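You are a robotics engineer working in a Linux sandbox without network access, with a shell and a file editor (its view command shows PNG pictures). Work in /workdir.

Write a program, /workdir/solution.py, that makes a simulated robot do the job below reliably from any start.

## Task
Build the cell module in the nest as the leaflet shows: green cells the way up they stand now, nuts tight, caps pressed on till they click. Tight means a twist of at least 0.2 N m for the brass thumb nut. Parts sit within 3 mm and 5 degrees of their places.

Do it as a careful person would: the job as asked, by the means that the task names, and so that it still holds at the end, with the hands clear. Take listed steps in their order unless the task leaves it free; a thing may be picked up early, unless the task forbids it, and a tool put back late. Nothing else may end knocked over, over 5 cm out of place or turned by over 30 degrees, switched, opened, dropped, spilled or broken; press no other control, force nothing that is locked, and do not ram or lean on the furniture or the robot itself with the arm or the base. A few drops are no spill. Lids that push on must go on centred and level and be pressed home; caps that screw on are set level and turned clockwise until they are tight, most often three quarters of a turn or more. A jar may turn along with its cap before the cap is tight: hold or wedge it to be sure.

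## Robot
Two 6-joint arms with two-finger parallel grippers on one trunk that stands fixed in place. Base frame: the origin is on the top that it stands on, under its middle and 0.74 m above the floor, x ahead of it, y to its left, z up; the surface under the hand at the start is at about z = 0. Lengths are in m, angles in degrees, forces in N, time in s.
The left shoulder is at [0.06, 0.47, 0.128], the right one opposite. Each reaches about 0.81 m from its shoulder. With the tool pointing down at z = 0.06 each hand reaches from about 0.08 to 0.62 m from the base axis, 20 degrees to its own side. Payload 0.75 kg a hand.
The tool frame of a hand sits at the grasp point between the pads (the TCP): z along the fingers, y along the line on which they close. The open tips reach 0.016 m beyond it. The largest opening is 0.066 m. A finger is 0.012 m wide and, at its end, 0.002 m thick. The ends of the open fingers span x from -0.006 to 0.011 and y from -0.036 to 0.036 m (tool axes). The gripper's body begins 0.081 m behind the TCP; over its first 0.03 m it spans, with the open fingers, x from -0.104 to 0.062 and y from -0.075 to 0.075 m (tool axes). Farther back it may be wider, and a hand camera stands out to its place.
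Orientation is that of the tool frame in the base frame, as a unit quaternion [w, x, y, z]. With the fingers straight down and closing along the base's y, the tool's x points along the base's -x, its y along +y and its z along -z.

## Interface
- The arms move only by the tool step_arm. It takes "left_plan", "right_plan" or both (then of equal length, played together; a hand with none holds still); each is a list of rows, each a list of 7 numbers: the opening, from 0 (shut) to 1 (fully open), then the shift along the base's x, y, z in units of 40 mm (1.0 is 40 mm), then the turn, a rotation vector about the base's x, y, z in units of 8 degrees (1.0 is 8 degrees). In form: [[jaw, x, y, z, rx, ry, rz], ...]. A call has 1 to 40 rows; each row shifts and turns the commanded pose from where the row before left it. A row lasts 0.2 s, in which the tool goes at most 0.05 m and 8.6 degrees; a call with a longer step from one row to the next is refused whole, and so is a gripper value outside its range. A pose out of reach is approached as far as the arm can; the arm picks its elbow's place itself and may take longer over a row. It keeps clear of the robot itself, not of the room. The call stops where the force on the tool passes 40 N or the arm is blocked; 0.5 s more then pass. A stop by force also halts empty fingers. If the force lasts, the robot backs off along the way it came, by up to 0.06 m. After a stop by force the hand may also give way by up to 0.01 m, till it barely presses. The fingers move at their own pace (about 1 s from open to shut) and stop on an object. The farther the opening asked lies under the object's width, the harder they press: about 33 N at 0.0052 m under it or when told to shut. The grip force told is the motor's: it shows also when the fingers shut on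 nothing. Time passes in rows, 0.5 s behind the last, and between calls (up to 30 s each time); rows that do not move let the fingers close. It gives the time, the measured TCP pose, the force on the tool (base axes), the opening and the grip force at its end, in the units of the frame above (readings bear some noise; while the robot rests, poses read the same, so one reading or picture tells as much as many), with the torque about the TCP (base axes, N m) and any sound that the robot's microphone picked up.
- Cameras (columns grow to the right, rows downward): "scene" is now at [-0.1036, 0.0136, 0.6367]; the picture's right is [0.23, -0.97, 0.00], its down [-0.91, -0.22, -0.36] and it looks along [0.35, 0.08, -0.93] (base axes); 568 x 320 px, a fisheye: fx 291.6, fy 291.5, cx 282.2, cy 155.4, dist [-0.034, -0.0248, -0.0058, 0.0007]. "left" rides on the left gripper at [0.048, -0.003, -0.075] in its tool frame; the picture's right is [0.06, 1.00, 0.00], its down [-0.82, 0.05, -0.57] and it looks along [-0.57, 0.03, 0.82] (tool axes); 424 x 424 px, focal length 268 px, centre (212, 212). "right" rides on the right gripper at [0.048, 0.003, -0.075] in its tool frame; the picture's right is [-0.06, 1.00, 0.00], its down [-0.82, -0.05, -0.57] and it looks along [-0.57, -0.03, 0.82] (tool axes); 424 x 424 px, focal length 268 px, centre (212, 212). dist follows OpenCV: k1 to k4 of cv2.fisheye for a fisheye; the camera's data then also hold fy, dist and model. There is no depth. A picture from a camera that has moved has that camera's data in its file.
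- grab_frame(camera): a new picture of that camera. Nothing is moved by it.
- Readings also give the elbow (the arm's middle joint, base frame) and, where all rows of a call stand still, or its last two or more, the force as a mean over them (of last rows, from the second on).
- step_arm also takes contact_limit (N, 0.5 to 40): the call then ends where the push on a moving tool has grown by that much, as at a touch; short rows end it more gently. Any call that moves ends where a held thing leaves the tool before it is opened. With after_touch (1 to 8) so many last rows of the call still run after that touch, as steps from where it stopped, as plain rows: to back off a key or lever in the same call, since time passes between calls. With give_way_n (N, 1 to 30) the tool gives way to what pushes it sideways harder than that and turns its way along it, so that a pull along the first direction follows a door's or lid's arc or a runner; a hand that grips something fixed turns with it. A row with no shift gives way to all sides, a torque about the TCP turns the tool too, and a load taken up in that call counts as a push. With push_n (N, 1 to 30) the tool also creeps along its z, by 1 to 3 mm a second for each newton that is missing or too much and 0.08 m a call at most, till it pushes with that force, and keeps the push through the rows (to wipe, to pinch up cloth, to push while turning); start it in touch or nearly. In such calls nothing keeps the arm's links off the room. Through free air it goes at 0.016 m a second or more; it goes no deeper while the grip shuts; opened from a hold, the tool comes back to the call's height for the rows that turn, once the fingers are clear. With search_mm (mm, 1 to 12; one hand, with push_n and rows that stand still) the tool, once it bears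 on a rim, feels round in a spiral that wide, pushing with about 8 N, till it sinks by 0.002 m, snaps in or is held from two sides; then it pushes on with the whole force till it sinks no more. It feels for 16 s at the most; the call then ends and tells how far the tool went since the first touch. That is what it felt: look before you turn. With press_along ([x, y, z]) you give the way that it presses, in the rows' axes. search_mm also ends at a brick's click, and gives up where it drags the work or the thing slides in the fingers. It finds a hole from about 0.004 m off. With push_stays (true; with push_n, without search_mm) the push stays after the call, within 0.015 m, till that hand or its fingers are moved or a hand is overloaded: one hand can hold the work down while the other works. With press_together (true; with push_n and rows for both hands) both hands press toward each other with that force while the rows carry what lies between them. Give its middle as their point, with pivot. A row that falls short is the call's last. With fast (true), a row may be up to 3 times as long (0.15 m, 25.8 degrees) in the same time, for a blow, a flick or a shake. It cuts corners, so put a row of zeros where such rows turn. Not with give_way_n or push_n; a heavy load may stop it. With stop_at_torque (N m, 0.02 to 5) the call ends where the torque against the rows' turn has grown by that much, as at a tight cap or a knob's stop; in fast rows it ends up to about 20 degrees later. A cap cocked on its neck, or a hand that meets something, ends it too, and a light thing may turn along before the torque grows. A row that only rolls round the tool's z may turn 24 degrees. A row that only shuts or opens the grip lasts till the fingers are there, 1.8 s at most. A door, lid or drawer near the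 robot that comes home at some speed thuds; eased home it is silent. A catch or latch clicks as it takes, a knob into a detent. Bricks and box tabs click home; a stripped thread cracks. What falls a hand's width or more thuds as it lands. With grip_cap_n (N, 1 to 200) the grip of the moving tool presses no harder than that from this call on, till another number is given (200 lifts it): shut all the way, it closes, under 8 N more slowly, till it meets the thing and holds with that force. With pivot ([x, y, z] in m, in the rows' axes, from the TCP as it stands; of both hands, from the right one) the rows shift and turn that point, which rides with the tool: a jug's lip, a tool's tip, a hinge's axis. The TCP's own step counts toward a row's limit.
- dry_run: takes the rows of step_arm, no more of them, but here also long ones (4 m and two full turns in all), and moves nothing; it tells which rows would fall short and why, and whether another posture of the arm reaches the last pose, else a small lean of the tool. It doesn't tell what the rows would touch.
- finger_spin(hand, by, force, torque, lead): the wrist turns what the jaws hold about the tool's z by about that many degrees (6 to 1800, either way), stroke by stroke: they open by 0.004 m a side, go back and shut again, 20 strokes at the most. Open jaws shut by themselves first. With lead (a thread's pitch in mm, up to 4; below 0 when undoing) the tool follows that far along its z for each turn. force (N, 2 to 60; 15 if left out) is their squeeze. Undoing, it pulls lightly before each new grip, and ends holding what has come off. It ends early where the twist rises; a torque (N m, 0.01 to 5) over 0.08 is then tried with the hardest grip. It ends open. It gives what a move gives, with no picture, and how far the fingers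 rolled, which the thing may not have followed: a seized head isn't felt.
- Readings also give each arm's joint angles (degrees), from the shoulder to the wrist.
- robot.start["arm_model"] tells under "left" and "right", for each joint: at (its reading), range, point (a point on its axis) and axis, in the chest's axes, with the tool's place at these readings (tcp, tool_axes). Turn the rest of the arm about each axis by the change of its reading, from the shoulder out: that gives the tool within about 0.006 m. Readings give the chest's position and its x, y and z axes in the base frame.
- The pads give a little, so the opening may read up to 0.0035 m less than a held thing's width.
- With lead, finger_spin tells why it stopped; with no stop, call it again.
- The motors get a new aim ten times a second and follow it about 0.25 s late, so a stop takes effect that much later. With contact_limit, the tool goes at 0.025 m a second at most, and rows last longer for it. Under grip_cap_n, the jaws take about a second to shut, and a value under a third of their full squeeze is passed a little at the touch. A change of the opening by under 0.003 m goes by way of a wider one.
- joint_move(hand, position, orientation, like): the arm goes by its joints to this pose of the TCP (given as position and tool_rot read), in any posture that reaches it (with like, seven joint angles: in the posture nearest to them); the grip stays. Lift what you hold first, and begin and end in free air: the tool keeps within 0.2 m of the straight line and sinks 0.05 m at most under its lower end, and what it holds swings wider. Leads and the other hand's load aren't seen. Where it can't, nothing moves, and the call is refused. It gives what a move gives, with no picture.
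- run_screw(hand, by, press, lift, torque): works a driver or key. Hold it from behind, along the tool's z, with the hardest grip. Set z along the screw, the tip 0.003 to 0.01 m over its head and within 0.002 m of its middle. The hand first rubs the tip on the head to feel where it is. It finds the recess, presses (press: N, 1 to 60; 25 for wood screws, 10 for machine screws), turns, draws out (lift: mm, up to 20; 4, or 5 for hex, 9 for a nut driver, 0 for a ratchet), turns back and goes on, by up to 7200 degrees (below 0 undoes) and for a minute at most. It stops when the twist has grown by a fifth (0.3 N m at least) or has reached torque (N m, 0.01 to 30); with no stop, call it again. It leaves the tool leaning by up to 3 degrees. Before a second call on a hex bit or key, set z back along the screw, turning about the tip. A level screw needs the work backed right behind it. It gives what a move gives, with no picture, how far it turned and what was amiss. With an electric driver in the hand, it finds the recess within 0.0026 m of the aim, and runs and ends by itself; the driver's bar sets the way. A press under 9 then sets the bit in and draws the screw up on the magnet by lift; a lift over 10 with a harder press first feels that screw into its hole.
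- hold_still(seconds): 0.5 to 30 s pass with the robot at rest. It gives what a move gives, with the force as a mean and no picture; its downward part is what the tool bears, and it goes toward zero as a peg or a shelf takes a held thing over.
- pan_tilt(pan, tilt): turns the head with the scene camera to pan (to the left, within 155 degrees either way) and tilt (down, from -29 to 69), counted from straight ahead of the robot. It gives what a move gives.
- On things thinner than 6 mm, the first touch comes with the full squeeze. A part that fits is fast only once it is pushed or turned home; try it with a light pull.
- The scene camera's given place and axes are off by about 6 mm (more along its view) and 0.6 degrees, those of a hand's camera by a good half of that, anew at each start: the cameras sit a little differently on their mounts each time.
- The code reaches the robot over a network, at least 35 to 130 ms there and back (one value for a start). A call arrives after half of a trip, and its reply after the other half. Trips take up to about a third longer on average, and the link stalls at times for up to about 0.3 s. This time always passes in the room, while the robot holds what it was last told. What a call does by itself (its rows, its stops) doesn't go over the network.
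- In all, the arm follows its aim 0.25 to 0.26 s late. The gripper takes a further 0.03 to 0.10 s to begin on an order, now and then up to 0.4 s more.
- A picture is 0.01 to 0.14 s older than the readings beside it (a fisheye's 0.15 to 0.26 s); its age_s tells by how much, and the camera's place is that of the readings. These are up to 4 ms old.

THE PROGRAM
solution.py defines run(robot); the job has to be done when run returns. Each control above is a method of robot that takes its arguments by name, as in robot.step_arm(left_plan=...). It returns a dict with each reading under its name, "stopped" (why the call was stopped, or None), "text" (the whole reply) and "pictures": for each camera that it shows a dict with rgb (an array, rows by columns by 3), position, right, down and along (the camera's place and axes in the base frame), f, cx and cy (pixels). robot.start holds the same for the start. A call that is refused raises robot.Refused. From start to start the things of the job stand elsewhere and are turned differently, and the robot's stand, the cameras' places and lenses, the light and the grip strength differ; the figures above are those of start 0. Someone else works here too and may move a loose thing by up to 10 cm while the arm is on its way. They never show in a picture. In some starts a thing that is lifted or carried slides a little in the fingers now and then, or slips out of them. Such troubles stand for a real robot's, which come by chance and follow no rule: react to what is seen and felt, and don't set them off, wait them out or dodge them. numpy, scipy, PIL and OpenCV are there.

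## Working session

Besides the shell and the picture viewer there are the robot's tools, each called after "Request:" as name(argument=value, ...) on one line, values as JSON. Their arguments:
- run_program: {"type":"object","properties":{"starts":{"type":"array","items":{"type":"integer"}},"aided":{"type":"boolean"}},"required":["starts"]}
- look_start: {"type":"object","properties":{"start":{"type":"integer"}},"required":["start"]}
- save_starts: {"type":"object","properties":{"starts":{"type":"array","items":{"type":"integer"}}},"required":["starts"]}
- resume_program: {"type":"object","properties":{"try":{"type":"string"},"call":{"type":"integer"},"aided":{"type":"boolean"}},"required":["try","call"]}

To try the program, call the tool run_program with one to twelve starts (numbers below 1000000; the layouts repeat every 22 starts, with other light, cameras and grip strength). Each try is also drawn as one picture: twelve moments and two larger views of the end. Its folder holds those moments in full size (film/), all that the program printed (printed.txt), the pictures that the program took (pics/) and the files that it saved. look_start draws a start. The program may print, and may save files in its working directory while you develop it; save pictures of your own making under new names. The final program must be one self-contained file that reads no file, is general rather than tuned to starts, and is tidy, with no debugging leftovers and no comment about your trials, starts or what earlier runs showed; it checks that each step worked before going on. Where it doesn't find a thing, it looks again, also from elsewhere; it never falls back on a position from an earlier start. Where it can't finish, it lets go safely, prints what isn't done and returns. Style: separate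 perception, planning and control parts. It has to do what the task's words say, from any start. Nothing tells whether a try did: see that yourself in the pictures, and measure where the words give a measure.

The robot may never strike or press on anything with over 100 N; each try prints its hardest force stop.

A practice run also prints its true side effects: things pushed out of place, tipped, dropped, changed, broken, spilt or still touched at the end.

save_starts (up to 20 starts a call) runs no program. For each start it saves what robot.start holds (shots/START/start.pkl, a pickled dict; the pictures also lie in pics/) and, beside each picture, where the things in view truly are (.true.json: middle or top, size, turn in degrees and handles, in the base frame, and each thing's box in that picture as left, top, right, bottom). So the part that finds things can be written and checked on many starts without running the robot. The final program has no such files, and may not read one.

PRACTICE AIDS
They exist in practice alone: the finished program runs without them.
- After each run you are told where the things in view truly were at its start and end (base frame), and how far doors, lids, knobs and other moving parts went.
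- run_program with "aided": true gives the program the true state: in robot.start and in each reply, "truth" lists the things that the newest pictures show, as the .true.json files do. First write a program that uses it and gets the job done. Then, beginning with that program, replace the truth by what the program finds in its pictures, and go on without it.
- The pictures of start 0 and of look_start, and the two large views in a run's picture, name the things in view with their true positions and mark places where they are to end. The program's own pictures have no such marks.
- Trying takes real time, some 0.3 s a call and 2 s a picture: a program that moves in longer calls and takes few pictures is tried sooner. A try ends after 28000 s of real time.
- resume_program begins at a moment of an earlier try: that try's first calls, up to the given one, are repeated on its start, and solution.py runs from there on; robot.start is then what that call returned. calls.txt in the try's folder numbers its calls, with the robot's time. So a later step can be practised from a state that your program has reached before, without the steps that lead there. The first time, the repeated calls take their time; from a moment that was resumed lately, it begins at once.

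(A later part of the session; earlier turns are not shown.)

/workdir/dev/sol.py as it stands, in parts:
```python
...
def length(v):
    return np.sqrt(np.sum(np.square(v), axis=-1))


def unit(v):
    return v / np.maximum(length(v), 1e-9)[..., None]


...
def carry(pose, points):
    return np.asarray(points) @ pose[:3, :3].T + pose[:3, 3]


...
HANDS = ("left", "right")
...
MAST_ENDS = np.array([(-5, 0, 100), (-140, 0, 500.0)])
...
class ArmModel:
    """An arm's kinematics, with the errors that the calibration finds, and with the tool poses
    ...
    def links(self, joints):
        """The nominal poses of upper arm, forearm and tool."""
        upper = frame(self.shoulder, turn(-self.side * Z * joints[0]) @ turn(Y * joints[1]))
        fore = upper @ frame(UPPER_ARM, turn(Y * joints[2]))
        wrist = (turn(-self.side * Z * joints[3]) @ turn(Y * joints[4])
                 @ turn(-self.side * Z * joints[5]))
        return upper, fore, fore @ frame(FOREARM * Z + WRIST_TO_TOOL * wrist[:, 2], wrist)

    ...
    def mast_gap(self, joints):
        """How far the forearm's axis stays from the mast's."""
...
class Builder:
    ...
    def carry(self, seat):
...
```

```bash
cd /workdir && cat src/50_control.py src/60_handling.py
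```

```text
# ======================================================================================
# Control: the arms
# ======================================================================================

ROW_SHIFT, ROW_TURN, MOST_ROWS = 40.0, 8.0, 40

# By how much a joint's command must lead it, against friction and sag, to move it forwards or
# backwards. The shoulder's backward lead grows with the tool's distance.
FORWARD_LEAD = np.array([0.1, -0.32, -0.12, 0.15, 0.12, 0.15])
BACKWARD_LEAD = np.array([-0.1, 0, -0.72, -0.15, -0.22, -0.15])
BACKWARD_LEAD_PER_MM = np.array([0, -0.0032, 0, 0, 0, 0])
STANDING_LEAD = np.array([0, -0.8, -0.4, 0, 0, 0])


class Setback(Exception):
    """A step went wrong. The thing named with it, if any, has to be looked for again."""

    def __init__(self, reason, thing=None):
        super().__init__(reason)
        self.thing = thing


class Load:
    """A thing in the fingers: its pose in the tool's frame, and the opening that holds it."""

    def __init__(self, thing, in_hand, opening):
        self.thing, self.in_hand, self.opening = thing, in_hand, opening


class Arm:
    """One arm. It is told true tool poses, and turns them into commands for its soft joints."""

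    def __init__(self, rig, hand):
        self.rig, self.hand, self.model = rig, hand, ArmModel(hand)
        self.read(rig.robot.start)
        self.command, self.command_known, self.jaw, self.load = self.joints, False, 1.0, None
        self.model.mount = inverse(self.model.nominal(self.joints)) @ camera_pose(rig.robot.start["pictures"][hand])
        self.correction = np.eye(4)

    def read(self, reply):
        """Takes the readings; the joint angles are sharpened with the finer tool position."""
        joints = np.delete(reply[self.hand + "_joint angles"], 2)
        axes = Rotation.from_quat(np.roll(reply[self.hand + "_tool_rot"], -1)).as_matrix()
        tool = frame(1000 * np.array(reply[self.hand + "_position"]), axes)
        weights = np.array([10, 10, 10, 30, 30, 30.0])
        rows = np.vstack([self.model.jacobian(joints) * weights[:, None], 35 * np.eye(6)])
        misses = np.append(step_between(self.model.nominal(joints), tool) * weights, np.zeros(6))
        self.joints = joints + np.linalg.lstsq(rows, misses, rcond=None)[0]
        self.opening = 1000 * reply[self.hand + "_width"]
        self.twist = reply[self.hand + "_torque"][2]

    @property
    def pose(self):
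        return self.correction @ self.model.tool(self.joints)

    def joints_for(self, pose):
        return self.model.joints(inverse(self.correction) @ pose)

    def points(self, opening=None):
        """Points on the hand and on its load, in the tool's frame."""
        points = hand_points(opening or max(self.opening, self.jaw * FULL_OPENING))
        if self.load:
            return np.vstack([points, carry(self.load.in_hand, shape_points(self.load.thing.name))])
        return points

    def call(self, control, **arguments):
        """Calls the robot, and keeps track of the load."""
        reply = self.rig.call(control, **arguments)
        if self.load:
            thing = self.load.thing
            thing.pose = self.pose @ self.load.in_hand
            if self.opening < 4 or "left the tool" in (reply["stopped"] or ""):
                self.load, self.command, self.command_known = None, self.joints, False
                raise Setback(f"the {thing.name} slipped out of the fingers", thing)
        return reply

    def swing(self, joints):
        """Lets the robot find its own way to these joint angles; the command is then known exactly."""
        target = self.model.nominal(joints)
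        quaternion = np.roll(Rotation.from_matrix(target[:3, :3]).as_quat(), 1)
        self.call("joint_move", hand=self.hand, position=(target[:3, 3] / 1000).tolist(),
                  orientation=quaternion.tolist(), like=np.insert(joints, 2, 0).tolist())
        self.command, self.command_known = joints, True

    def collect(self):
        """In free air, makes sure of the command again after a stop."""
        if not self.command_known:
            self.swing(self.joints + STANDING_LEAD)

    @property
    def rolled(self):
        """How far the hand is turned clockwise from the middle of its range."""
        return -self.model.side * self.joints[5]

    def run(self, commands, **options):
        """One row for each command. After a stop, the command lies where the tool got to."""
        if np.isnan(commands).any():
            raise Setback("a pose is out of reach")
        for first in range(0, len(commands), MOST_ROWS):
            batch = np.array([self.command, *commands[first:first + MOST_ROWS]])
            aims = [self.model.nominal(command) for command in batch]
            steps = [step_between(a, b) / np.repeat([ROW_SHIFT, ROW_TURN], 3) for a, b in zip(aims, aims[1:])]
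            plan = {self.hand + "_plan": [[self.jaw, *step.tolist()] for step in steps]}
            reply = self.call("step_arm", **plan, **options)
            self.command = batch[-1]
            if "out of reach" in reply["text"]:
                self.command, self.command_known = self.joints + STANDING_LEAD, False
                raise Setback("the arm fell short")
            if "push_n" in options:
                self.command, self.command_known = self.joints, False
            elif reply["stopped"]:
                between = np.vstack([np.linspace(a, b, 30) for a, b in zip(batch, batch[1:])])
                here = self.model.nominal(self.joints)
                self.command = min(between, key=lambda command: length(step_between(here, self.model.nominal(command))))
                self.command_known = False
            if reply["stopped"]:
                break
        return reply

    def lead_for(self, start, end, lead):
        """The lead that takes the joints from start to end, given the lead that they have."""
        travel, radius = end - start, length(self.model.nominal(end)[:2, 3] - self.model.shoulder[:2])
        usual = np.where(travel > 0, FORWARD_LEAD, BACKWARD_LEAD + radius * BACKWARD_LEAD_PER_MM)
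        least = np.where(travel > 0, np.maximum(lead, usual), np.minimum(lead, usual))
        wanted = least + 0.7 * ramp(np.abs(travel), 0.2, 0.8) * (usual - least)
        return lead + ramp(np.abs(travel), 0.02, 0.08) * (wanted - lead)

    def follow(self, legs, **options):
        """Follows legs of joint angles."""
        joints, lead, commands = self.joints, np.clip(self.command - self.joints, -2.2, 1.0), []
        for leg in legs:
            wanted = self.lead_for(joints, leg[-1], lead)
            shares = ramp(np.arange(1, len(leg) + 1), 0, min(2, len(leg) / 2))
            commands += list(leg + lead + shares[:, None] * (wanted - lead))
            joints, lead = leg[-1], wanted
        rows = [self.command]
        for command in commands:
            step = step_between(self.model.nominal(rows[-1]), self.model.nominal(command))
            count = np.nanmax([1, length(step[:3]) / (1.15 * ROW_SHIFT), length(step[3:]) / ROW_TURN])
            rows += list(np.linspace(rows[-1], command, math.ceil(count) + 1)[1:])
        return self.run(rows[1:], **options)

    def glide(self, pose, stride=14.0, **options):
        """Goes to a pose in a straight line, by so many millimetres a row."""
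        start = self.pose
        step = step_between(start, pose)
        count = max(2, math.ceil(max(length(step[:3]) / stride, length(step[3:]) / LEG_TURN)))
        leg = self.joints_for(np.array([nudged(start, step * k / count) for k in range(1, count + 1)]))
        return self.follow([leg[:max(1, np.isfinite(leg).all(1).sum())]], **options)

    def roll(self, angle, stride, **options):
        """Turns the hand clockwise, by so many degrees a row, with the last joint alone."""
        last = -self.model.side * angle * np.eye(6)[5]
        return self.run(np.linspace(self.command, self.command + last, math.ceil(abs(angle) / stride) + 1)[1:], **options)

    def set_fingers(self, opening):
        self.jaw = min(1.0, opening / FULL_OPENING)
        return self.run([self.command])

    def look(self):
        picture = self.rig.robot.grab_frame(camera=self.hand)["pictures"][self.hand]
        return View(picture, self.rig.bodies(self), self.model, self.joints, self.opening)


class Rig:
    """The robot: both arms and the head."""

    def __init__(self, robot):
        self.robot, self.heard = robot, ""
        self.arms = [Arm(self, hand) for hand in HANDS]
        self.models = [arm.model for arm in self.arms]

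    def call(self, control, **arguments):
        try:
            reply = getattr(self.robot, control)(**arguments)
        except self.robot.Refused as refusal:
            raise Setback(f"the robot refused a move ({refusal})") from refusal
        self.heard += reply.get("heard") or ""
        for arm in self.arms:
            arm.read(reply)
        return reply

    def other(self, arm):
        return self.arms[1 - self.arms.index(arm)]

    def look(self, pan, tilt):
        self.call("pan_tilt", pan=pan, tilt=tilt)
        self.call("hold_still", seconds=0.5)
        return View(self.robot.grab_frame(camera="scene")["pictures"]["scene"], self.bodies())

    def bodies(self, but=None):
        return [part for arm in self.arms if arm is not but for part in arm.model.body(arm.joints, arm.opening)]


# ======================================================================================
# Control: handling things
# ======================================================================================

PARKED = (260, 470, 260, 0, 0, 0)
TOUCH = 16
NUT_OPENING, STROKE, MOST_STROKES = 37.0, 316.0, 16
CLICK = "snap"

# The twist that is read at a tight nut: 0.2 N m, a margin, and the friction of the wrist.
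TIGHT = 0.42


def mirrored(side, x, y, z, heading, pitch, roll):
    return frame((x, side * y, z), tool_axes(side * heading, pitch, side * roll))


class Handler:
    """Takes things up, carries them and puts them down, and checks each step in the pictures."""

    def __init__(self, rig, bench):
        self.rig, self.bench, self.aim = rig, bench, None

    def shun_last_aim(self):
        if self.aim:
            model, pose = self.aim
            model.shunned.append(pose)
        self.aim = None

    def surroundings(self, arm):
        return self.bench.without(arm.load and arm.load.thing)

    def go(self, arm, pose):
        """Takes an arm through free air to a pose."""
        arm.collect()
        arm.correction = np.eye(4)
        legs = plan_way(arm.model, arm.joints, arm.joints_for(pose), Terrain(self.surroundings(arm)), arm.points())
        if legs is None:
            raise Setback("there is no free way for the arm")
        if arm.follow(legs)["stopped"]:
            raise Setback("the arm was stopped on its way")

    def park(self, arm):
        parked = mirrored(arm.model.side, *PARKED)
        if length(step_between(arm.pose, parked)) > 30:
            self.go(arm, parked)

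    def travel(self, arm, pose):
        """The same as go, once the other arm is out of the way."""
        self.park(self.rig.other(arm))
        self.aim = arm.model, pose
        self.go(arm, pose)

    def hover(self, arm, pose, opening=None):
        return Terrain(self.surroundings(arm), pose[:3, 3]).hover(pose, arm.points(opening))

    def rise(self, arm):
        arm.glide(self.hover(arm, arm.pose))
        arm.collect()

    def free(self, arm):
        """Empties a hand, whatever it was doing, and takes it up into free air."""
        if not arm.load and arm.jaw == 0:
            arm.set_fingers(arm.opening + 10)
        if Terrain(self.surroundings(arm), arm.pose[:3, 3]).clearance(arm.pose, arm.points(), BODY_MARGIN) < 12:
            self.rise(arm)
        if arm.load:
            resting = plan_rest(arm.load, self.surroundings(arm), arm.model)
            if resting is None:
                raise Setback(f"there is no room to put the {arm.load.thing.name} down")
            self.set_down(arm, *resting)

    def pick(self, move):
        arm, thing = self.rig.arms[move.arm], move.thing
        thing.pose = move.start
        arm.jaw = min(1.0, (move.opening + 10) / FULL_OPENING)
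        above = self.hover(arm, thing.pose @ move.grip, move.opening)
        height = above[2, 3] - (thing.pose @ move.grip)[2, 3]
        self.travel(arm, shifted(above, -0.6 * height * above[:3, 2] * (1, 1, 0)))
        self.confirm(arm, thing)
        grasp = thing.pose @ move.grip
        arm.jaw = move.opening / FULL_OPENING
        for up, stride in ((height, 14), (min(height - 10, 24), 14), (5, 10), (0, 10)):
            if arm.glide(shifted(grasp, Z * up), stride)["stopped"]:
                raise Setback(f"the hand met something on its way to the {thing.name}", thing)
        if not self.pinch(arm, move.width, move.opening):
            arm.glide(shifted(grasp, 2 * Z))
            if not self.pinch(arm, move.width, move.opening):
                raise Setback(f"the fingers missed the {thing.name}", thing)
        offset = inverse(arm.pose) @ grasp
        in_hand = frame(offset[:3, 3] * (1, 0, 1), turn(turn_vector(offset[:3, :3]) * Y)) @ inverse(move.grip)
        arm.load, self.rig.heard = Load(thing, in_hand, arm.opening), ""
        self.rise(arm)
        return arm

    def confirm(self, arm, thing):
        """Looks whether a loose thing and its neighbours are where they are thought to be."""
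        views = [arm.look()]
        if not self.bench.confirm(thing, views):
            raise Setback(f"the {thing.name} is not where it was", thing)
        self.bench.forget_vanished(views)
        if self.bench.lost:
            raise Setback("things on the bench have moved")
        return views

    @staticmethod
    def pinch(arm, width, opening):
        """Shuts the fingers. If they do not stop at the width, they are opened again."""
        arm.set_fingers(0)
        holding = abs(arm.opening + 1.2 - width) < 3.2
        if not holding:
            arm.set_fingers(opening)
        return holding

    def look_at_module(self, arm):
        view = arm.look()
        self.bench.find_module(view)
        arm.correction = view.tool @ inverse(arm.model.tool(arm.joints))
        return view

    def sight(self, arm):
        """Looks at the thing in the hand and at the module below it."""
        load = arm.load
        load.in_hand, share = self.bench.find_held(self.look_at_module(arm), load.thing, load.in_hand)
        return share

    def bring(self, arm, pose, stride=14.0, **options):
        """Glides until the load has a pose."""
        return arm.glide(pose @ inverse(arm.load.in_hand), stride, **options)

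    def lower(self, arm, pose):
        """Lowers the load gently towards a pose, as far as it will go."""
        for again in range(4):
            height = arm.pose[2, 3]
            self.bring(arm, pose, 3, contact_limit=TOUCH)
            if arm.load.thing.pose[2, 3] < pose[2, 3] + 3 or (again and height - arm.pose[2, 3] < 1):
                break

    def let_go(self, arm, opening):
        arm.load = None
        arm.set_fingers(opening)
        self.rise(arm)

    def set_down(self, arm, pose, opening):
        """Puts the load down on the bench."""
        thing = arm.load.thing
        self.travel(arm, self.hover(arm, pose @ inverse(arm.load.in_hand)))
        self.sight(arm)
        for up in (14, 5):
            self.bring(arm, shifted(pose, Z * up))
        self.lower(arm, shifted(pose, -Z))
        self.let_go(arm, opening)
        thing.pose = pose
        self.confirm(arm, thing)

    def line_up(self, arm, goal, mouth):
        """Brings the load to just above its mouth, in line with the goal."""
        self.bring(arm, shifted(goal(), Z * (mouth + 14)))
        if self.sight(arm) < 0.2:
            raise Setback(f"the {arm.load.thing.name} has shifted in the fingers")
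        for up in (8, 5.5, 4):
            self.bring(arm, shifted(goal(), Z * (mouth + up)))
            if length(step_between(goal(), arm.load.thing.pose)[:2]) < 0.8:
                break

    def insert(self, arm, move, seat):
        """Lowers the load into its seat and lets it go there."""
        thing = arm.load.thing

        def goal():
            return like_pose(thing, seat.goal(self.bench), move.end)

        self.travel(arm, self.hover(arm, shifted(goal(), Z * seat.mouth) @ inverse(arm.load.in_hand)))
        self.sight(arm)
        for _ in range(4):
            self.line_up(arm, goal, seat.mouth)
            self.lower(arm, shifted(goal(), Z * (seat.release - 2)))
            self.sight(arm)
            miss = step_between(goal(), thing.pose)
            if CLICK in self.rig.heard or (miss[2] < seat.release + 4.2 and length(miss[:2]) < 7):
                self.let_go(arm, move.release)
                return self.check(arm, thing, seat)
            arm.glide(shifted(arm.pose, Z * (seat.mouth + 20 - miss[2])))
            arm.collect()
        raise Setback(f"the {thing.name} does not go into its seat")

    def check(self, arm, thing, seat):
        """Looks whether a thing sits in its seat."""
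        view, goal = self.look_at_module(arm), like_pose(thing, seat.goal(self.bench), thing.pose)
        score = self.bench.find_over(thing, goal, seat.mouth + 3, [view.between_fingers()], [view.fingers])
        if score < 0.27 or not seat.holds(self.bench, thing):
            raise Setback(f"the {thing.name} does not sit in its seat", thing)

    def reach_over(self, thing, opening):
        """Takes a hand, pointing straight down, to above a thing."""
        number, pose = plan_reach(thing.pose[:3, 3] + 25 * Z, self.rig.models)
        arm = self.rig.arms[number]
        arm.jaw = opening / FULL_OPENING
        self.travel(arm, self.hover(arm, pose))
        return arm

    def tighten(self, nut, seat):
        """Runs a nut down its stud, stroke by stroke, until it bears the twist."""
        arm = self.reach_over(nut, NUT_OPENING)
        for _ in range(MOST_STROKES):
            arm.collect()
            arm.roll(-STROKE / 2 - arm.rolled, 22)
            self.check(arm, nut, seat)
            grip = frame(nut.pose[:3, 3] + Z * (HUB_TOP + TIP), turn_onto(arm.pose[:3, 2], -Z) @ arm.pose[:3, :3])
            for _ in range(3):
                if length(step_between(arm.pose, grip)[:3] * (1, 1, 0.5)) > 0.8:
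                    arm.glide(grip)
            if not self.pinch(arm, 2 * NUT_RADIUS, NUT_OPENING):
                raise Setback("the fingers missed the nut", nut)
            tight = arm.roll(STROKE, 8, stop_at_torque=0.3)["stopped"] and self.wind_up(arm)
            if tight and nut.pose[2, 3] - seat.goal(self.bench)[2, 3] < 6:
                self.let_go(arm, NUT_OPENING)
                return self.check(arm, nut, seat)
            if tight:
                arm.roll(-STROKE / 2 - arm.rolled, 8)
            arm.set_fingers(NUT_OPENING)
        raise Setback("the nut does not come tight", nut)

    @staticmethod
    def wind_up(arm):
        """Turns the hand on by small steps. Tells whether the twist rose to that of a tight nut."""
        for _ in range(12):
            if arm.twist < TIGHT and arm.rolled < STROKE / 2 + 8:
                arm.roll(2.5, 2.5)
        return arm.twist >= TIGHT

    def press(self, cap, seat):
        """Presses on a cap with the shut fingertips until it clicks."""
        arm = self.reach_over(cap, 40)
        self.check(arm, cap, seat)
        top = frame(cap.pose[:3, 3] + CAP_TOP * Z, arm.pose[:3, :3]) @ frame((-PAD_X, 0, -TIP))
        arm.set_fingers(0)
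        for up in (16, 7, 3):
            arm.glide(shifted(top, Z * up))
        for force in (14, 20, 27):
            if CLICK not in self.rig.heard:
                arm.run([arm.command] * 8, push_n=force, press_along=[0, 0, -1])
        self.rise(arm)
        arm.set_fingers(40)
        self.check(arm, cap, seat)
        if CLICK not in self.rig.heard:
            raise Setback(f"the {cap.name} does not click", cap)
```

```bash
cd /workdir && cat src/70_job.py dev/trace.py; cat tmp/p1.out
```

```text
# ======================================================================================
# Control: looking for things
# ======================================================================================

# Where the left hand looks from: x, y, z, heading, pitch and roll. The right hand mirrors it.
SURVEY = np.array([(220, 120, 270, 0, -30, 0), (240, 200, 190, -35, 5, 25), (340, 160, 160, -70, 25, -20),
                   (260, 130, 200, -95, 10, 20), (140, 200, 220, -90, -30, 0), (70, 190, 220, -100, -5, 0),
                   (130, 130, 230, -175, 0, 0), (220, 360, 270, -120, -30, 0), (380, 280, 270, -170, -30, 0),
                   (380, 40, 270, -170, -30, 0), (460, 200, 270, 90, -30, 0), (380, 440, 270, 150, -30, 0),
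                   (400, 400, 270, 30, -10, 0)])
SURVEY_CHANGES = ((-30, -30, -30, 25, 10, 0), (20, 30, -20, -25, 10, 0), (0, 0, 0, 0, 0, 0))
HEAD_POSES = ((0, 62), (15, 56), (-15, 68))
FLOORS = (0, 18, 36, 54, 72)


class Scout:
    """Takes the cameras round the bench to find the things."""

    def __init__(self, rig, bench, handler):
        self.rig, self.bench, self.handler = rig, bench, handler
        self.survey_changes = itertools.cycle(SURVEY_CHANGES)
        self.headings = itertools.count(0, 37)

    def tour(self, arm, stations):
        """Looks from some stations high over the bench, of which nothing need be known."""
        views = []
        for station in stations:
            arm.swing(arm.model.joints(mirrored(arm.model.side, *station)))
            arm.set_fingers(FULL_OPENING)
            views.append(arm.look())
        arm.swing(arm.model.joints(mirrored(arm.model.side, *PARKED)))
        return views

    def survey(self, head_pose):
        """Finds the nest, calibrates the arms, and takes stock of the bench."""
        rig, bench = self.rig, self.bench
        for arm in rig.arms:
            self.tour(arm, [])
        overview = rig.look(*head_pose)
        if not bench.find_nest(overview):
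            raise Setback("the nest is not in sight")
        views = [view for arm in rig.arms for view in self.tour(arm, SURVEY)]
        if bench.calibrate(overview, views, rig.models) < 0.4:
            raise Setback("the hand cameras do not agree with the head camera")
        bench.find_leaflet([overview, *views])
        bench.take_stock([overview, *views])
        bench.recalibrate(views, rig.models)
        bench.note_way_up(views)

    def look_from(self, number, pose):
        arm = self.rig.arms[number]
        arm.jaw = 1.0
        self.handler.travel(arm, pose)
        return arm.look()

    def look_round(self, place, distance):
        """Views of a place from four sides, which differ from one time to the next."""
        first = next(self.headings)
        looks = [plan_look(place, sights_round(first + heading, distance), self.bench.things, self.rig.models)
                 for heading in range(0, 360, 90)]
        return [self.look_from(*look) for look in sorted(filter(None, looks), key=lambda look: look[0])]

    def take_stock(self, views, area=BENCH):
        self.bench.forget_vanished(views)
        for floor in FLOORS:
            self.bench.take_stock(views, area, floor)

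    def look_everywhere(self):
        views, stations = [], SURVEY + next(self.survey_changes)
        for number, model in enumerate(self.rig.models):
            poses = [mirrored(model.side, *station) for station in stations]
            views += [self.look_from(number, pose) for pose in poses if model.reaches(pose)]
        self.take_stock(views)

    def search(self, lost, seat):
        """Looks for a lost thing round its last place, and then farther and farther off."""
        bench, goal = self.bench, seat.goal(self.bench)
        at_seat = lost.name == seat.name and length((lost.pose - goal)[:2, 3]) < 20
        place = goal[:3, 3] if at_seat else lost.centre * (1, 1, 0) + 20 * Z
        for distance in (240, 330):
            if lost.name in bench.missing():
                views = self.look_round(place, distance)
                if at_seat and bench.find_over(lost, like_pose(lost, goal, lost.pose), seat.mouth + 3, views) > STOCK[lost.name][1]:
                    bench.add(lost)
                self.take_stock(views, Chart(place[:2] - 0.7 * distance, place[:2] + 0.7 * distance, 2.0))
        if lost.name in bench.missing():
            self.look_everywhere()

    def inspect(self, thing):
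        """Looks at the ends of a cell or cap, the upper one first, until it is sure which is which."""
        outwards = sorted((thing.pose[:3, 2], -thing.pose[:3, 2]), key=lambda outward: -outward[2])
        for outward in outwards:
            if thing in self.bench.unsure and outward[2] > -0.5:
                end = thing.centre + outward * thing.shape.centre[2]
                if look := plan_look(end, sights_of_end(outward), self.bench.things, self.rig.models):
                    views = [self.look_from(*look)]
                    if not self.bench.confirm(thing, views):
                        raise Setback(f"the {thing.name} is not where it was", thing)
                    self.bench.tell_ends(thing, views)


# ======================================================================================
# Control: the job
# ======================================================================================

MOST_STEPS = 20


class Builder:
    """Fills the seats in their order. Each step starts from what is known of the bench, so after
    a setback the next step simply takes up the job as it then stands."""

    def __init__(self, robot):
        self.rig, self.bench = Rig(robot), Bench()
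        self.handler = Handler(self.rig, self.bench)
        self.scout = Scout(self.rig, self.bench, self.handler)
        self.trouble = None

    def attempt(self, action, *arguments):
        """Tells whether an action went through without a setback."""
        try:
            action(*arguments)
            return True
        except Setback as setback:
            self.trouble = setback
            self.handler.shun_last_aim()
            if setback.thing in self.bench.things:
                self.bench.forget(setback.thing)
            return False

    def step(self, seat):
        """Does the next thing that a seat needs."""
        bench, handler = self.bench, self.handler
        for arm in self.rig.arms:
            handler.free(arm)
        while bench.lost:
            self.scout.search(bench.lost.pop(), seat)
        if not bench.loose(seat.name):
            self.scout.look_everywhere()
        for part in bench.loose(seat.name):
            self.scout.inspect(part)
            if seat.holds(bench, part):
                return self.fasten(part, seat)
        self.carry(seat)

    def carry(self, seat):
        parts = self.bench.loose(seat.name)
        if not parts:
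            raise Setback(f"the {seat.name} cannot be found")
        move = plan_for_seat(self.bench, seat, self.rig.models)
        if move is None:
            raise Setback(f"there is no way to grip the {seat.name}", parts[0])
        arm = self.handler.pick(move)
        if move.final:
            self.handler.insert(arm, move, seat)
        else:
            self.handler.set_down(arm, move.end, move.release)

    def fasten(self, part, seat):
        if seat.name == "nut":
            self.handler.tighten(part, seat)
        if seat.name.endswith("cap") and CLICK not in self.rig.heard:
            self.handler.press(part, seat)
        part.pose = seat.goal(self.bench)
        self.bench.module.append(part)
        for model in self.rig.models:
            model.shunned.clear()

    def build(self):
        module, steps = self.bench.module, [0] * len(SEATS)
        if not any(self.attempt(self.scout.survey, head_pose) for head_pose in HEAD_POSES):
            return
        if self.bench.missing():
            self.attempt(self.scout.look_everywhere)
        while len(module) < len(SEATS) and steps[len(module)] < MOST_STEPS:
            steps[len(module)] += 1
            self.attempt(self.step, SEATS[len(module)])

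    def withdraw(self):
        """Lets go of everything and takes the hands clear."""
        for arm in self.rig.arms:
            self.handler.free(arm)
            self.handler.park(arm)


def run(robot):
    builder = Builder(robot)
    builder.build()
    trouble, undone = builder.trouble, [seat.name for seat in SEATS[len(builder.bench.module):]]
    if not any(builder.attempt(builder.withdraw) for _ in range(3)):
        print(f"The hands could not be taken clear: {builder.trouble}.")
    print(f"Not fitted: {', '.join(undone)}. Last trouble: {trouble}." if undone else "The module is built.")
import pickle, time, os, traceback, base64, zlib
np.set_printoptions(precision=2, suppress=True, linewidth=200)
_LOG=open('log.txt','w'); _T0=time.process_time()
def log(*a):
    print('[%d]'%Recorder.n,*a,file=_LOG,flush=True)
class Recorder:
    n=0; truth=[]
    def __init__(s, robot):
        s._r = robot; s.start = robot.start; s.Refused = robot.Refused; s._f = open('rec.pkl', 'wb'); s._put(('start', {}, s._strip(robot.start)))
    def _strip(s,r):
        r=dict(r)
        if 'pictures' in r: r['pictures']={c:{k:v for k,v in p.items() if k!='rgb'} for c,p in r['pictures'].items()}
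        return r
    def _put(s, x): pickle.dump(x, s._f); s._f.flush()
    def __getattr__(s, name):
        def f(**kw):
            try: r = getattr(s._r, name)(**kw)
            except s.Refused as e: Recorder.n+=REFUSED_COUNTS; s._put((name, kw, str(e))); log('REFUSED',name,e); raise
            Recorder.n += 1; s._put((name, kw, s._strip(r))); Recorder.last=r
            if r.get('truth'): Recorder.truth=r['truth']
            if name!='grab_frame':
                head=r['text'].split('clock:')[0].strip(); extra=[l for l in r['text'].split('clock:')[-1].split('\n')[1:] if not l.startswith(('left_','right_','chest','head','left joints','right joints'))]
                if r['stopped'] or head not in('','taken') or extra: log('  >>',name,str(r['stopped'])[:75] if name=='step_arm' and len(extra)==1 and not head and r['stopped'] else (head,extra))
            return r
        return f
REFUSED_COUNTS=0
def state(b):
    th=b.bench.things[len(STANDS):]
    return dict(n=Recorder.n,things=[(t.name,{k:v for k,v in vars(t).items() if k not in('name','shape')}) for t in th],module=[th.index(t) for t in b.bench.module],unsure=[i for i,t in enumerate(th) if t in b.bench.unsure],lost=[(t.name,t.pose) for t in b.bench.lost],heard=b.rig.heard,
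        arms=[dict(errors=a.model.errors,mount=a.model.mount,command=a.command,jaw=a.jaw,correction=a.correction,joints=a.joints,opening=a.opening,known=a.command_known,load=a.load and (th.index(a.load.thing),a.load.in_hand,a.load.opening)) for a in b.rig.arms])
def checkpoint(b,tag=''):
    pickle.dump(state(b),open('cp%d.pkl'%Recorder.n,'wb')); log('CHECKPOINT',tag,'cpu %.0f'%(time.process_time()-_T0))
def restore(b,st):
    Recorder.n=st['n']; th=[]
    for n,d in st['things']: t=make(n,d['pose']); vars(t).update(d); th.append(t)
    b.bench.things+=th; m=st['module']; b.bench.module+=[th[k] for k in (m.values() if isinstance(m,dict) else m)]
    b.bench.unsure={th[k] for k in st.get('unsure',[])}; b.bench.lost=[make(*x) for x in st.get('lost',[])]; b.rig.heard=st.get('heard','')
    for a,d in zip(b.rig.arms,st['arms']):
        a.model.errors=d['errors']; a.model.mount=d['mount']; a.command=d['command']; a.jaw=d['jaw']; a.correction=d['correction']; a.command_known=False
        if d.get('load'): a.load=Load(th[d['load'][0]],*d['load'][1:])
def bgr(v,g=0.8): return (np.clip(v.image[...,::-1]*0.62,0,1)**g*255).astype(np.uint8)
def snap(tag,v,things,scene=()):
    S=2; im=cv2.resize(bgr(v),None,fx=S,fy=S,interpolation=cv2.INTER_CUBIC)
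    c,_=cv2.findContours(cv2.resize((~v.clear).astype(np.uint8),None,fx=S,fy=S,interpolation=cv2.INTER_NEAREST),cv2.RETR_LIST,cv2.CHAIN_APPROX_SIMPLE); cv2.drawContours(im,c,-1,(255,255,0),1)
    if things:
        t,px,n=v.edges_in_sight(edge_table(things,True),Obstacles([*things,*scene])); m,s=v.find_edges(px,n,t[:,HUE].astype(int),2)
        for p,a,b in zip(px,m,s): cv2.circle(im,tuple(np.round((p+.5)*S-.5).astype(int).tolist()),1,(255,0,255) if abs(a)<1 and b>.02 else (0,0,255),-1)
    cv2.imwrite('o%04d_%s.jpg'%(Recorder.n,tag),im[::-1,::-1] if v.model else im,[cv2.IMWRITE_JPEG_QUALITY,88])
def P(p): return '%s %s'%(p[:3,3].round(1),turn_vector(p[:3,:3]).round(1))

def wrap(cls,name):
    def deco(f):
        orig=getattr(cls,name) if isinstance(cls,type) else cls[name]
        g=lambda *a,**k: f(orig,*a,**k)
        if isinstance(cls,type): setattr(cls,name,g)
        else: cls[name]=g
        return f
    return deco
CUR=dict(goal=None)
@wrap(globals(),'plan_move')
def _(orig,bench,things,goal,*a,**k):
    m=orig(bench,things,goal,*a,**k)
    if m is None: log('PLAN NONE',things[0].name,[P(t.pose) for t in things])
    else: log('PLAN',m.thing.name,HANDS[m.arm],'cost %.2f'%m.cost,'final' if m.final else 'via '+P(m.end),P(m.start),'lean %.0f %.0f'%tuple(angle_between((p@m.grip)[:3,2],-Z) for p in(m.start,m.end)),'grip',P(m.grip),'open %.0f %.0f'%(m.opening,m.release))
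    return m
@wrap(globals(),'like_pose')
def _(orig,*a):
    CUR['goal']=orig(*a); return CUR['goal']
def off(arm): return step_between(CUR['goal'],arm.load.thing.pose) if CUR['goal'] is not None and arm.load else None
LAST={}
@wrap(Arm,'look')
def _(orig,s):
    LAST['view']=orig(s); return LAST['view']
@wrap(Arm,'read')
def _(orig,s,r):
    s.force=np.array(r[s.hand+'_wrist_force']); return orig(s,r)
@wrap(globals(),'credibility')
def _(orig,views,things,scene):
    sc=orig(views,things,scene); LAST['score']=sc.max()
    for t,x in zip(things,sc): t.score=x
    return sc
@wrap(Handler,'sight')
def _(orig,s,arm):
    g0=arm.load.in_hand; share=orig(s,arm); t=arm.load.thing; v=LAST['view']
    snap('sight',v.between_fingers(),[t,*s.bench.named('nest','rest'),*s.bench.module],[v.fingers,*s.bench.things])
    log('  sight %.2f'%share,'moved',step_between(g0,arm.load.in_hand),'slack',v.slack[:3],'off',off(arm)); return share
@wrap(Handler,'bring')
def _(orig,s,arm,*a,**k):
    r=orig(s,arm,*a,**k); log('    bring',off(arm),arm.force); return r
@wrap(Handler,'set_down')
def _(orig,s,arm,pose,opening):
    CUR['goal']=pose; log('  set_down',P(pose)); return orig(s,arm,pose,opening)
@wrap(Bench,'confirm')
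def _(orig,s,t,views):
    p=t.pose; ok=orig(s,t,views); snap('confirm',views[-1],[t],s.things); log('  confirm',t.name,ok,'%.2f'%t.score,step_between(p,t.pose)); return ok
@wrap(Bench,'find_over')
def _(orig,s,t,goal,hi,views,hiding=()):
    sc=orig(s,t,goal,hi,views,hiding); snap('over',views[-1],[t],[*s.things,*hiding]); m=t.corners-t.at(like_pose(t,goal,t.pose)).corners
    log('  over',t.name,'%.2f'%sc,step_between(goal,t.pose),'side %.1f up %.1f ptp %.1f'%(length(m[:,:2]).max(),m[:,2].mean(),np.ptp(m[:,2])),'slack',views[-1].slack[:3]); return sc
@wrap(Bench,'tell_ends')
def _(orig,s,t,views):
    m=end_marks(views,t,s.without(t)); r=orig(s,t,views); log('  ENDS',t.name,*m,'turned' if r else '','unsure' if t in s.unsure else '',P(t.pose)); return r
@wrap(Bench,'forget')
def _(orig,s,t):
    log('  FORGET',t.name,P(t.pose)); return orig(s,t)
@wrap(Bench,'add')
def _(orig,s,t):
    if Recorder.n>90 or t.tilt>15: log('  found',t.name,'%.2f'%getattr(t,'score',-1),P(t.pose),'tilt %.0f'%t.tilt)
    return orig(s,t)
@wrap(Arm,'roll')
def _(orig,s,a,stride,**k):
    q=s.rolled; r=orig(s,a,stride,**k)
    if a>0: log('    rolled %.1f to %.1f twist %.2f'%(s.rolled-q,s.rolled,s.twist),'%.1f'%s.opening,s.force)
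    return r
@wrap(Arm,'set_fingers')
def _(orig,s,o):
    r=orig(s,o)
    if o==0: log('    shut %.1f'%s.opening,s.force)
    return r
@wrap(Scout,'look_everywhere')
def _(orig,s):
    log('EVERYWHERE',s.bench.missing()); orig(s); log('  missing',s.bench.missing())
@wrap(Setback,'__init__')
def _(orig,s,*a):
    log('SETBACK',a[0]); orig(s,*a)
@wrap(Builder,'step')
def _(orig,s,seat):
    if len(s.bench.module)>=UPTO or Recorder.n>MAXCALLS: raise KeyboardInterrupt
    checkpoint(s,'%d %s t=%.0f'%(len(s.bench.module),seat.name,Recorder.last.get('clock',0) if hasattr(Recorder,'last') else 0)); return orig(s,seat)
@wrap(Builder,'__init__')
def _(orig,s,robot):
    if robot.start['clock']>1:
        eye=dict(position=[0,0,0],right=[1,0,0],down=[0,1,0],along=[0,0,1]); robot.start={**robot.start,'pictures':{h:eye for h in HANDS}}
    orig(s,robot); LAST['builder']=s
    if robot.start['clock']>1:
        j=np.concatenate([np.delete(robot.start[h+'_joint angles'],2) for h in HANDS])
        restore(s,min(STATES,key=lambda st:np.abs(np.concatenate([a['joints'] for a in st['arms']])-j).sum())); s.scout.survey=lambda pose:None
UPTO=99; MAXCALLS=2200
_run=run
def run(robot):
    try: _run(Recorder(robot))
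    except KeyboardInterrupt: print('cut short at',len(LAST['builder'].bench.module))
    except Exception: log(traceback.format_exc()); print(traceback.format_exc()[-600:])
    checkpoint(LAST['builder'],'end')
```

```bash
cd /workdir/dev && cat load.py && python - <<'E'
from load import *
rng=np.random.default_rng(0)
for h in HANDS:
    m=ArmModel(h)
    for _ in range(3):
        j=rng.uniform([0,-30,40,-30,30,-30],[120,40,120,30,100,30])
        fore=m.links(j)[1]
        pts=carry(fore,np.outer(np.linspace(60,320,7),Z))
        d=length(np.cross(pts-MAST_ENDS[0],unit(MAST_ENDS[1]-MAST_ENDS[0]))).min()
        print(h,d,m.mast_gap(j),m.mast_gap(np.array([j,j])))
E
sleep 240; cat ../tmp/o1 ../tmp/o2
```

```text
from dbg import *
import glob
def records(path):
    out=[]
    with open(path+'/rec.pkl','rb') as f:
        while True:
            try: n,k,r=pickle.load(f)
            except EOFError: break
            if isinstance(r,dict):
                for p in r.get('pictures',{}).values(): p['rgb']=cv2.imdecode(np.frombuffer(p.pop('png'),np.uint8),1)
            out.append((n,k,r))
    return out
class Dummy: pass
def survey_dir(s): return glob.glob('/workdir/runs/00[89]_start%d'%s)[0]
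def load(path):
    if isinstance(path,int): path=survey_dir(path)
    rec=records(path); d=Dummy(); d.start=rec[0][2]; rig=Rig(d); views=[]; truth=[]
    for n,k,r in rec:
        if not isinstance(r,dict): continue
        for t in r.get('truth') or []:
            truth=[u for u in truth if not(u['name']==t['name'] and ('green' not in t['name'] or np.hypot(*np.subtract(u['centre'],t['centre'])[:2])<0.008))]+[t]
        if n=='grab_frame':
            c=k['camera']; p=r['pictures'][c]
            if c=='scene': v=View(p,rig.bodies())
            else: a=rig.arms[HANDS.index(c)]; v=View(p,rig.bodies(a),a.model,a.joints,a.opening)
            v.cam=c; v.rgb=p['rgb']; v.arm_joints={h:a.joints for h,a in zip(HANDS,rig.arms)}; views.append(v)
        elif 'clock' in r:
            for a in rig.arms: a.read(r)
    return rig,views,truth
def loadcal(s):
    rig,views,truth=load(s)
    fx,err=pickle.load(open('/workdir/tmp/cal%d.pkl'%s,'rb'))
    for h,a in zip(HANDS,rig.arms): a.model.errors=err[h]
    for v in views: v.update()
    return rig,views,truth,{k:make(k,p) for k,p in fx.items()}
def quickcal(rig,views,fx):
    things=list(fx.values()); rest=fx['rest']; alld=[]
    for hand,arm in zip(HANDS,rig.arms):
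        hv=[v for v in views[:21] if v.cam==hand]
        order=[v for v in hv if len(v.edges_in_sight(edge_table([rest]),Obstacles([]))[1])>25]
        adjust(order,[sliding(rest,.1,.1)],[],(60,50,40,30,20,15,10,7,5,3),models=[arm.model]); alld+=order
    r=adjust(alld,[sliding(t,5,1) for t in things],things,(4,3,3,2,2),models=[a.model for a in rig.arms])
    for v in views: v.update()
    return r
def onplane(v,o,a,b,ar,br,S=4,grid=10,g=0.6,lab=20):
    """picture on plane o+a*u+b*w, u in ar (to the right), w in br (downwards)"""
    n,m=int((ar[1]-ar[0])*S),int((br[1]-br[0])*S); o2=o+a*ar[0]+b*br[0]
    H=v.matrix@inverse(v.pose)[:3]@np.array([[*a/S,0],[*b/S,0],[*o2,1]]).T
    im=cv2.warpPerspective(bgr(v,g),H,(n,m),flags=cv2.INTER_CUBIC|cv2.WARP_INVERSE_MAP); ov=im.copy()
    for u in range(int(np.ceil(ar[0]/grid)*grid),int(ar[1]),grid):
        x=int(round((u-ar[0])*S)); cv2.line(ov,(x,0),(x,m),(0,255,255) if u else (0,0,255),1)
        if u%lab==0: cv2.putText(im,str(u),(x+1,m-3),0,.35,(0,0,255),1)
    for w in range(int(np.ceil(br[0]/grid)*grid),int(br[1]),grid):
        y=int(round((w-br[0])*S)); cv2.line(ov,(0,y),(n,y),(0,255,255) if w else (0,0,255),1)
        if w%lab==0: cv2.putText(im,str(w),(1,y-1),0,.35,(0,0,255),1)
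    return cv2.addWeighted(im,.75,ov,.25,0)
def loadbench(s):
    th,err=pickle.load(open('/workdir/tmp/found%d.pkl'%s,'rb')); b=Bench(); b.things+=[make(n,p) for n,p in th]
    models=[ArmModel(h) for h in HANDS]
    for m,e in zip(models,err): m.errors=e
    return b,models
class Run:
    def __init__(s,name):
        s.dir='/workdir/runs/'+name; s.rec=[]
        with open(s.dir+'/rec.pkl','rb') as f:
            while True:
                try: s.rec.append(pickle.load(f))
                except EOFError: break
        s.rec=[r for r in s.rec if isinstance(r[2],dict)]
        s.cps=sorted(int(os.path.basename(f)[2:-4]) for f in glob.glob(s.dir+'/cp*.pkl'))
        s.base=0 if 'pictures' in s.rec[0][2] and s.rec[0][2]['clock']<0.5 else s.cps[0]
    def state(s,n,after=False):
        k=min(c for c in s.cps if c>=n) if after else max([c for c in s.cps if c<=n],default=s.cps[0])
        st=pickle.load(open(s.dir+'/cp%d.pkl'%k,'rb')); d=Dummy()
        eye=dict(position=[0,0,0],right=[1,0,0],down=[0,1,0],along=[0,0,1])
        d.start={**[r[2] for r in s.rec[:n-s.base+1] if 'clock' in r[2]][-1],'pictures':{h:eye for h in HANDS}}
        b=Builder(d); th=[]
        for nm,dd in st['things']: t=make(nm,dd['pose']); vars(t).update(dd); th.append(t)
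        b.bench.things+=th
        b.bench.module={i:th[k] for i,k in st['module'].items()} if isinstance(st['module'],dict) else [th[k] for k in st['module']]
        for a,dd in zip(b.rig.arms,st['arms']): a.model.errors=dd['errors']; a.model.mount=dd['mount']
        return b
    def view(s,n,b=None):
        b=b or s.state(n); name,k,r=s.rec[n-s.base]; c=k['camera']; p=dict(r['pictures'][c])
        last=[r[2] for r in s.rec[:n-s.base+1] if 'clock' in r[2]][-1]
        for a in b.rig.arms: a.read(last)
        num=sum(1 for r in s.rec[:n-s.base+1] if r[0]=='grab_frame')
        files=sorted((f for f in glob.glob(s.dir+'/pics/*.png') if not os.path.basename(f).startswith('000')),key=lambda f:int(os.path.basename(f).split('_')[0]))
        p['rgb']=cv2.imread(files[num-1])[...,::-1]; assert c in files[num-1]
        if c=='scene': v=View(p,b.rig.bodies())
        else: a=b.rig.arms[HANDS.index(c)]; v=View(p,b.rig.bodies(a),a.model,a.joints,a.opening); v.arm=a
        v.cam=c; v.rgb=p['rgb']; return v
    def grabs(s): return [i+s.base for i,r in enumerate(s.rec) if r[0]=='grab_frame']
import os
def cheapview(d):
    v=View.__new__(View); v.image=cv2.GaussianBlur(d['rgb'].astype(np.float32),(0,0),.7)/d['scale']; v.size=np.array([424,424]); v.valid=np.ones((424,424),bool)
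    v.matrix=d['matrix']; v.pose=v.unsettled=d['pose']; v.eye=v.pose[:3,3]; v.tool=v.pose@inverse(d['mount']); v.tints={}; v.model=True; v.opening=d['opening']
    v.fingers=Thing('fingers',fingers_shape(round(v.opening)),v.tool); v.clear=v.valid&~v.silhouette([v.fingers],3); return v
def cheapbench(th):
    b=Bench(); b.things+=[make(*t) for t in th]; return b
left 422.08401251304554 422.0840125130456 [422.08 422.08]
left 258.4407064071597 258.4407064071597 [258.44 258.44]
left 301.36014753434745 301.36014753434745 [301.36 301.36]
right 485.52223429744674 485.52223429744674 [485.52 485.52]
right 258.9780609860823 258.97806098608226 [258.98 258.98]
right 330.00747127428264 330.0074712742826 [330.01 330.01]
0 27s pla:(alu)R8/0 c0.2 R0/0 c0.0 
1 20s 
2 22s cel:(cel)L1/0 c11.3 L52/38 c5.8 | pla:(alu)R2/0 c0.1 R0/0 c0.0 
3 24s 
4 32s cel:(cel)L30/60 c9.5 R0/0 c0.5 | cel:(cel)L1/0 c11.1 R52/38 c4.1 | bla:(bla)L9/8 c11.8 L45/45 c5.3 
5 29s pla:(alu)R2/10 c0.8 R0/0 c0.0 
6 30s pla:(alu)R7/0 c0.1 R0/0 c0.0 | bla:L41/45 c6.6 
7 25s cel:R43/45 c3.2 | pla:(alu)R1/10 c0.1 R0/0 c0.0 | cop:L1/50 c5.9 
8 24s 
9 23s 
10 23s cel:L45/45 c3.9 | pla:(alu)R2/0 c0.1 R0/0 c0.0 
11 23s 
12 19s 
13 28s car:(alu)L0/0 c0.0 R10/10 c1.1 
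14 26s red:(red)L35/15 c12.2 L52/38 c6.0 
15 26s 
16 32s car:(alu)L0/0 c0.0 R20/20 c0.9 
17 38s cel:(cel)L10/15 c9.9 R52/38 c4.1 | alu:NONE 
18 24s cel:(cel)L14/0 c9.7 R52/38 c4.1 | cel:(cel)L0/0 c0.0 L0/0 c0.5 
```

Request:
run_program(starts=[2,7,10,11,15,16,18,19,26,35])

```text
start 2: the simulator could not run this start; take another

start 7: the simulator could not run this start; take another

start 10: the simulator could not run this start; take another

start 11: the program ran to its end; ended at 1159 s after 646 calls; force stops 0; side effects: none; picture: runs/024_start11/film.png
truly, at the start (base frame, m): black cell carrier middle [0.245, -0.31, 0.042], turned -90.0 degrees; green battery cell middle [0.12, 0.157, 0.033], turned 19.0 degrees; green battery cell middle [0.139, -0.035, 0.033], turned -111.0 degrees; green battery cell middle [0.332, 0.392, 0.033], turned -179.0 degrees; green battery cell middle [0.392, 0.113, 0.033], turned 1.0 degrees; green battery cell middle [0.112, 0.207, 0.033], turned 168.0 degrees; green battery cell middle [0.327, 0.334, 0.033], turned 154.0 degrees; green battery cell middle [0.225, 0.404, 0.033], turned 116.0 degrees; green battery cell middle [0.104, 0.288, 0.033], turned -158.0 degrees; green battery cell middle [0.237, 0.089, 0.033], turned -19.0 degrees; green battery cell middle [0.465, 0.12, 0.033], turned -55.0 degrees; green battery cell middle [0.032, 0.087, 0.033], turned 139.0 degrees; green battery cell middle [0.387, 0.184, 0.033], turned 71.0 degrees; black top plate middle [0.39, -0.407, 0.009], turned -57.0 degrees; aluminium busbar middle [0.292, 0.012, 0.011], turned 90.0 degrees; copper busbar middle [0.161, 0.058, 0.02], turned 27.0 degrees
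truly, at the end (base frame, m): black cell carrier middle [0.225, -0.05, 0.054], turned -90.0 degrees; green battery cell middle [0.238, -0.044, 0.049], turned 21.0 degrees; green battery cell middle [0.238, -0.001, 0.049], turned -130.0 degrees; green battery cell middle [0.212, -0.056, 0.049], turned 122.0 degrees; green battery cell middle [0.213, -0.011, 0.049], turned -30.0 degrees; green battery cell middle [0.238, -0.023, 0.049], turned 168.0 degrees; green battery cell middle [0.213, 0.011, 0.049], turned 113.0 degrees; green battery cell middle [0.237, -0.067, 0.049], turned 167.0 degrees; green battery cell middle [0.212, -0.034, 0.049], turned 84.0 degrees; black top plate middle [0.225, -0.05, 0.08], turned 89.0 degrees; aluminium busbar middle [0.224, -0.098, 0.092], turned -90.0 degrees; copper busbar middle [0.226, -0.001, 0.092], turned 90.0 degrees; brass thumb nut middle [0.225, -0.134, 0.092], turned 144.0 degrees; red terminal cap middle [0.224, -0.085, 0.099], turned -35.0 degrees; brass thumb nut middle [0.226, 0.034, 0.092], turned 77.0 degrees; black terminal cap middle [0.226, -0.014, 0.099], turned -100.0 degrees
The module is built.

start 15: the simulator could not run this start; take another

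start 16: the simulator could not run this start; take another

start 18: the simulator could not run this start; take another

start 19: the simulator could not run this start; take another

start 26: the simulator could not run this start; take another

start 35: the simulator could not run this start; take another
```

```bash
cd /workdir; ls -d runs/024*; for d in runs/024*; do echo $d $(ls $d | wc -l) $(tail -n1 $d/log.txt 2>/dev/null | cut -c1-150); done; free -m; df -h /workdir /tmp | cat; ps aux --sort=-%mem | head -5; cat tmp/o2 | tail -2; du -sh runs
```

```text
runs/024_start10
runs/024_start11
runs/024_start15
runs/024_start16
runs/024_start18
runs/024_start19
runs/024_start2
runs/024_start26
runs/024_start35
runs/024_start7
runs/024_start10 5
runs/024_start11 161 [646] CHECKPOINT end cpu 198
runs/024_start15 5 [85] found nut 0.75 [ 213.3 -168.4 2.9] [ 43.3 5.2 -173.7] tilt 28
runs/024_start16 5
runs/024_start18 5 [85] found cell 0.51 [345.3 196.6 8.6] [-68.1 69.1 69.1] tilt 89
runs/024_start19 5
runs/024_start2 5 [85] found cell 0.72 [293.1 328.3 9.8] [-80.8 62.2 79.6] tilt 91
runs/024_start26 5 [85] found cell 0.77 [415.1 289.3 10.4] [ 0.7 91.9 -0.7] tilt 92
runs/024_start35 5
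runs/024_start7 5 [85] found copper bar 0.56 [446.2 39.3 7.6] [-36.7 34.9 -81.6] tilt 46
               total        used        free      shared  buff/cache   available
Mem:            3987         339        3674          13         194        3648
Swap:              0           0           0
Filesystem      Size  Used Avail Use% Mounted on
/dev/vda        252G  3.2G   78G   4% /
/dev/vda        252G  3.2G   78G   4% /
USER       PID %CPU %MEM    VSZ   RSS TTY      STAT START   TIME COMMAND
root         1  0.2  0.2  62568 11864 ?        S<Ll Dec21   0:57 /process_api --firecracker-init --addr 0.0.0.0:2024 --max-ws-buffer-size 32768 --block-local-connections --log-vsock-port 5002 --control-vsock-port 5001 --listen-vsock-port 2024 --tcp-readiness-only --auth-required
agent    22846  0.0  0.1   7112  4196 ?        R    00:27   0:00 ps aux --sort=-%mem
agent      439  0.0  0.0   5952  3264 ?        Ss   Dec21   0:00 bash /dev/fd/3
18 24s cel:(cel)L14/0 c9.7 R52/38 c4.1 | cel:(cel)L0/0 c0.0 L0/0 c0.5 
19 32s car:(nut)L15/15 c0.3 R0/0 c0.0 | pla:(alu)R10/10 c0.5 R0/0 c0.0 
1.2G	runs
```

```bash
cd /workdir && dmesg 2>/dev/null | tail -8; ls -la runs/024_start2 runs/024_start10; cat runs/024_start2/printed.txt | head; cat dev/f2.py
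```

```text
runs/024_start10:
total 276
drwxr-xr-x  4 agent agent   4096 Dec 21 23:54 .
drwxr-xr-x 66 agent agent   4096 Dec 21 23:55 ..
drwxr-xr-x  2 agent agent   4096 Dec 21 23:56 .link
-rw-r--r--  1 agent agent      0 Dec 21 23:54 log.txt
drwxr-xr-x  2 agent agent   4096 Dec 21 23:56 pics
-rw-r--r--  1 agent agent      0 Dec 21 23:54 printed.txt
-rw-r--r--  1 agent agent 138298 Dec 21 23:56 rec.pkl
-rw-r--r--  1 agent agent 124156 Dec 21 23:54 solution.py

runs/024_start2:
total 280
drwxr-xr-x  4 agent agent   4096 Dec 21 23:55 .
drwxr-xr-x 66 agent agent   4096 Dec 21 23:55 ..
drwxr-xr-x  2 agent agent   4096 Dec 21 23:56 .link
-rw-r--r--  1 agent agent     71 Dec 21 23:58 log.txt
drwxr-xr-x  2 agent agent   4096 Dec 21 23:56 pics
-rw-r--r--  1 agent agent      0 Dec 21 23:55 printed.txt
-rw-r--r--  1 agent agent 138422 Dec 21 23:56 rec.pkl
-rw-r--r--  1 agent agent 124156 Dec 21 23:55 solution.py
from load import *
import sol
_c=sol.credibility
def cred(v,th,sc):
    r=_c(v,th,sc)
    for t,x in zip(th,r): t.score=x
    return r
sol.credibility=cred
TN={'carrier':'carrier','plate':'plate','cell':'green','copper bar':'copper','aluminium bar':'alumin'}
for s in map(int,sys.argv[1:]):
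    rig,views,truth=load(s); t=time.time(); b=Bench(); models=[a.model for a in rig.arms]
    ok=b.find_nest(views[0]); out=[]
    out.append('cal %.2f'%b.calibrate(views[0],views[1:],models))
    b.find_leaflet(views)
    b.take_stock(views); e0=[m.errors.copy() for m in models]
    b.recalibrate(views[1:],models)
    b.note_way_up(views[1:]); out.append(str(b.flat_end_up))
    for x in list(b.unsure): b.tell_ends(x,views[1:])
    for name,(n,_) in STOCK.items():
        f=b.named(name); txt='%s %.2f'%(name[:4],min([x.score for x in f],default=0))
        if len(f)<n: txt+=' FEW%d'%len(f)
        if name in TN and f:
            T=np.array([u['centre'] for u in truth if TN[name] in u['name']])*1000
            c=np.array([carry(x.pose,(x.shape.corners.min(0)+x.shape.corners.max(0))/2) for x in f[:n]])
            e=length(c[:,None]-T).min(1).max()
            if e>11: txt+=' ERR%.0f'%e
        if name.endswith(('bar','cap')) and f and f[0].tilt>5: txt+=' t%.0f'%f[0].tilt
        out.append(txt)
    print(s,'%.0fs'%(time.time()-t),'; '.join(out),flush=True)
    pickle.dump(([(k.name,k.pose) for k in b.things[3:]],[m.errors for m in models]),open('../tmp/found%d.pkl'%s,'wb'))
```

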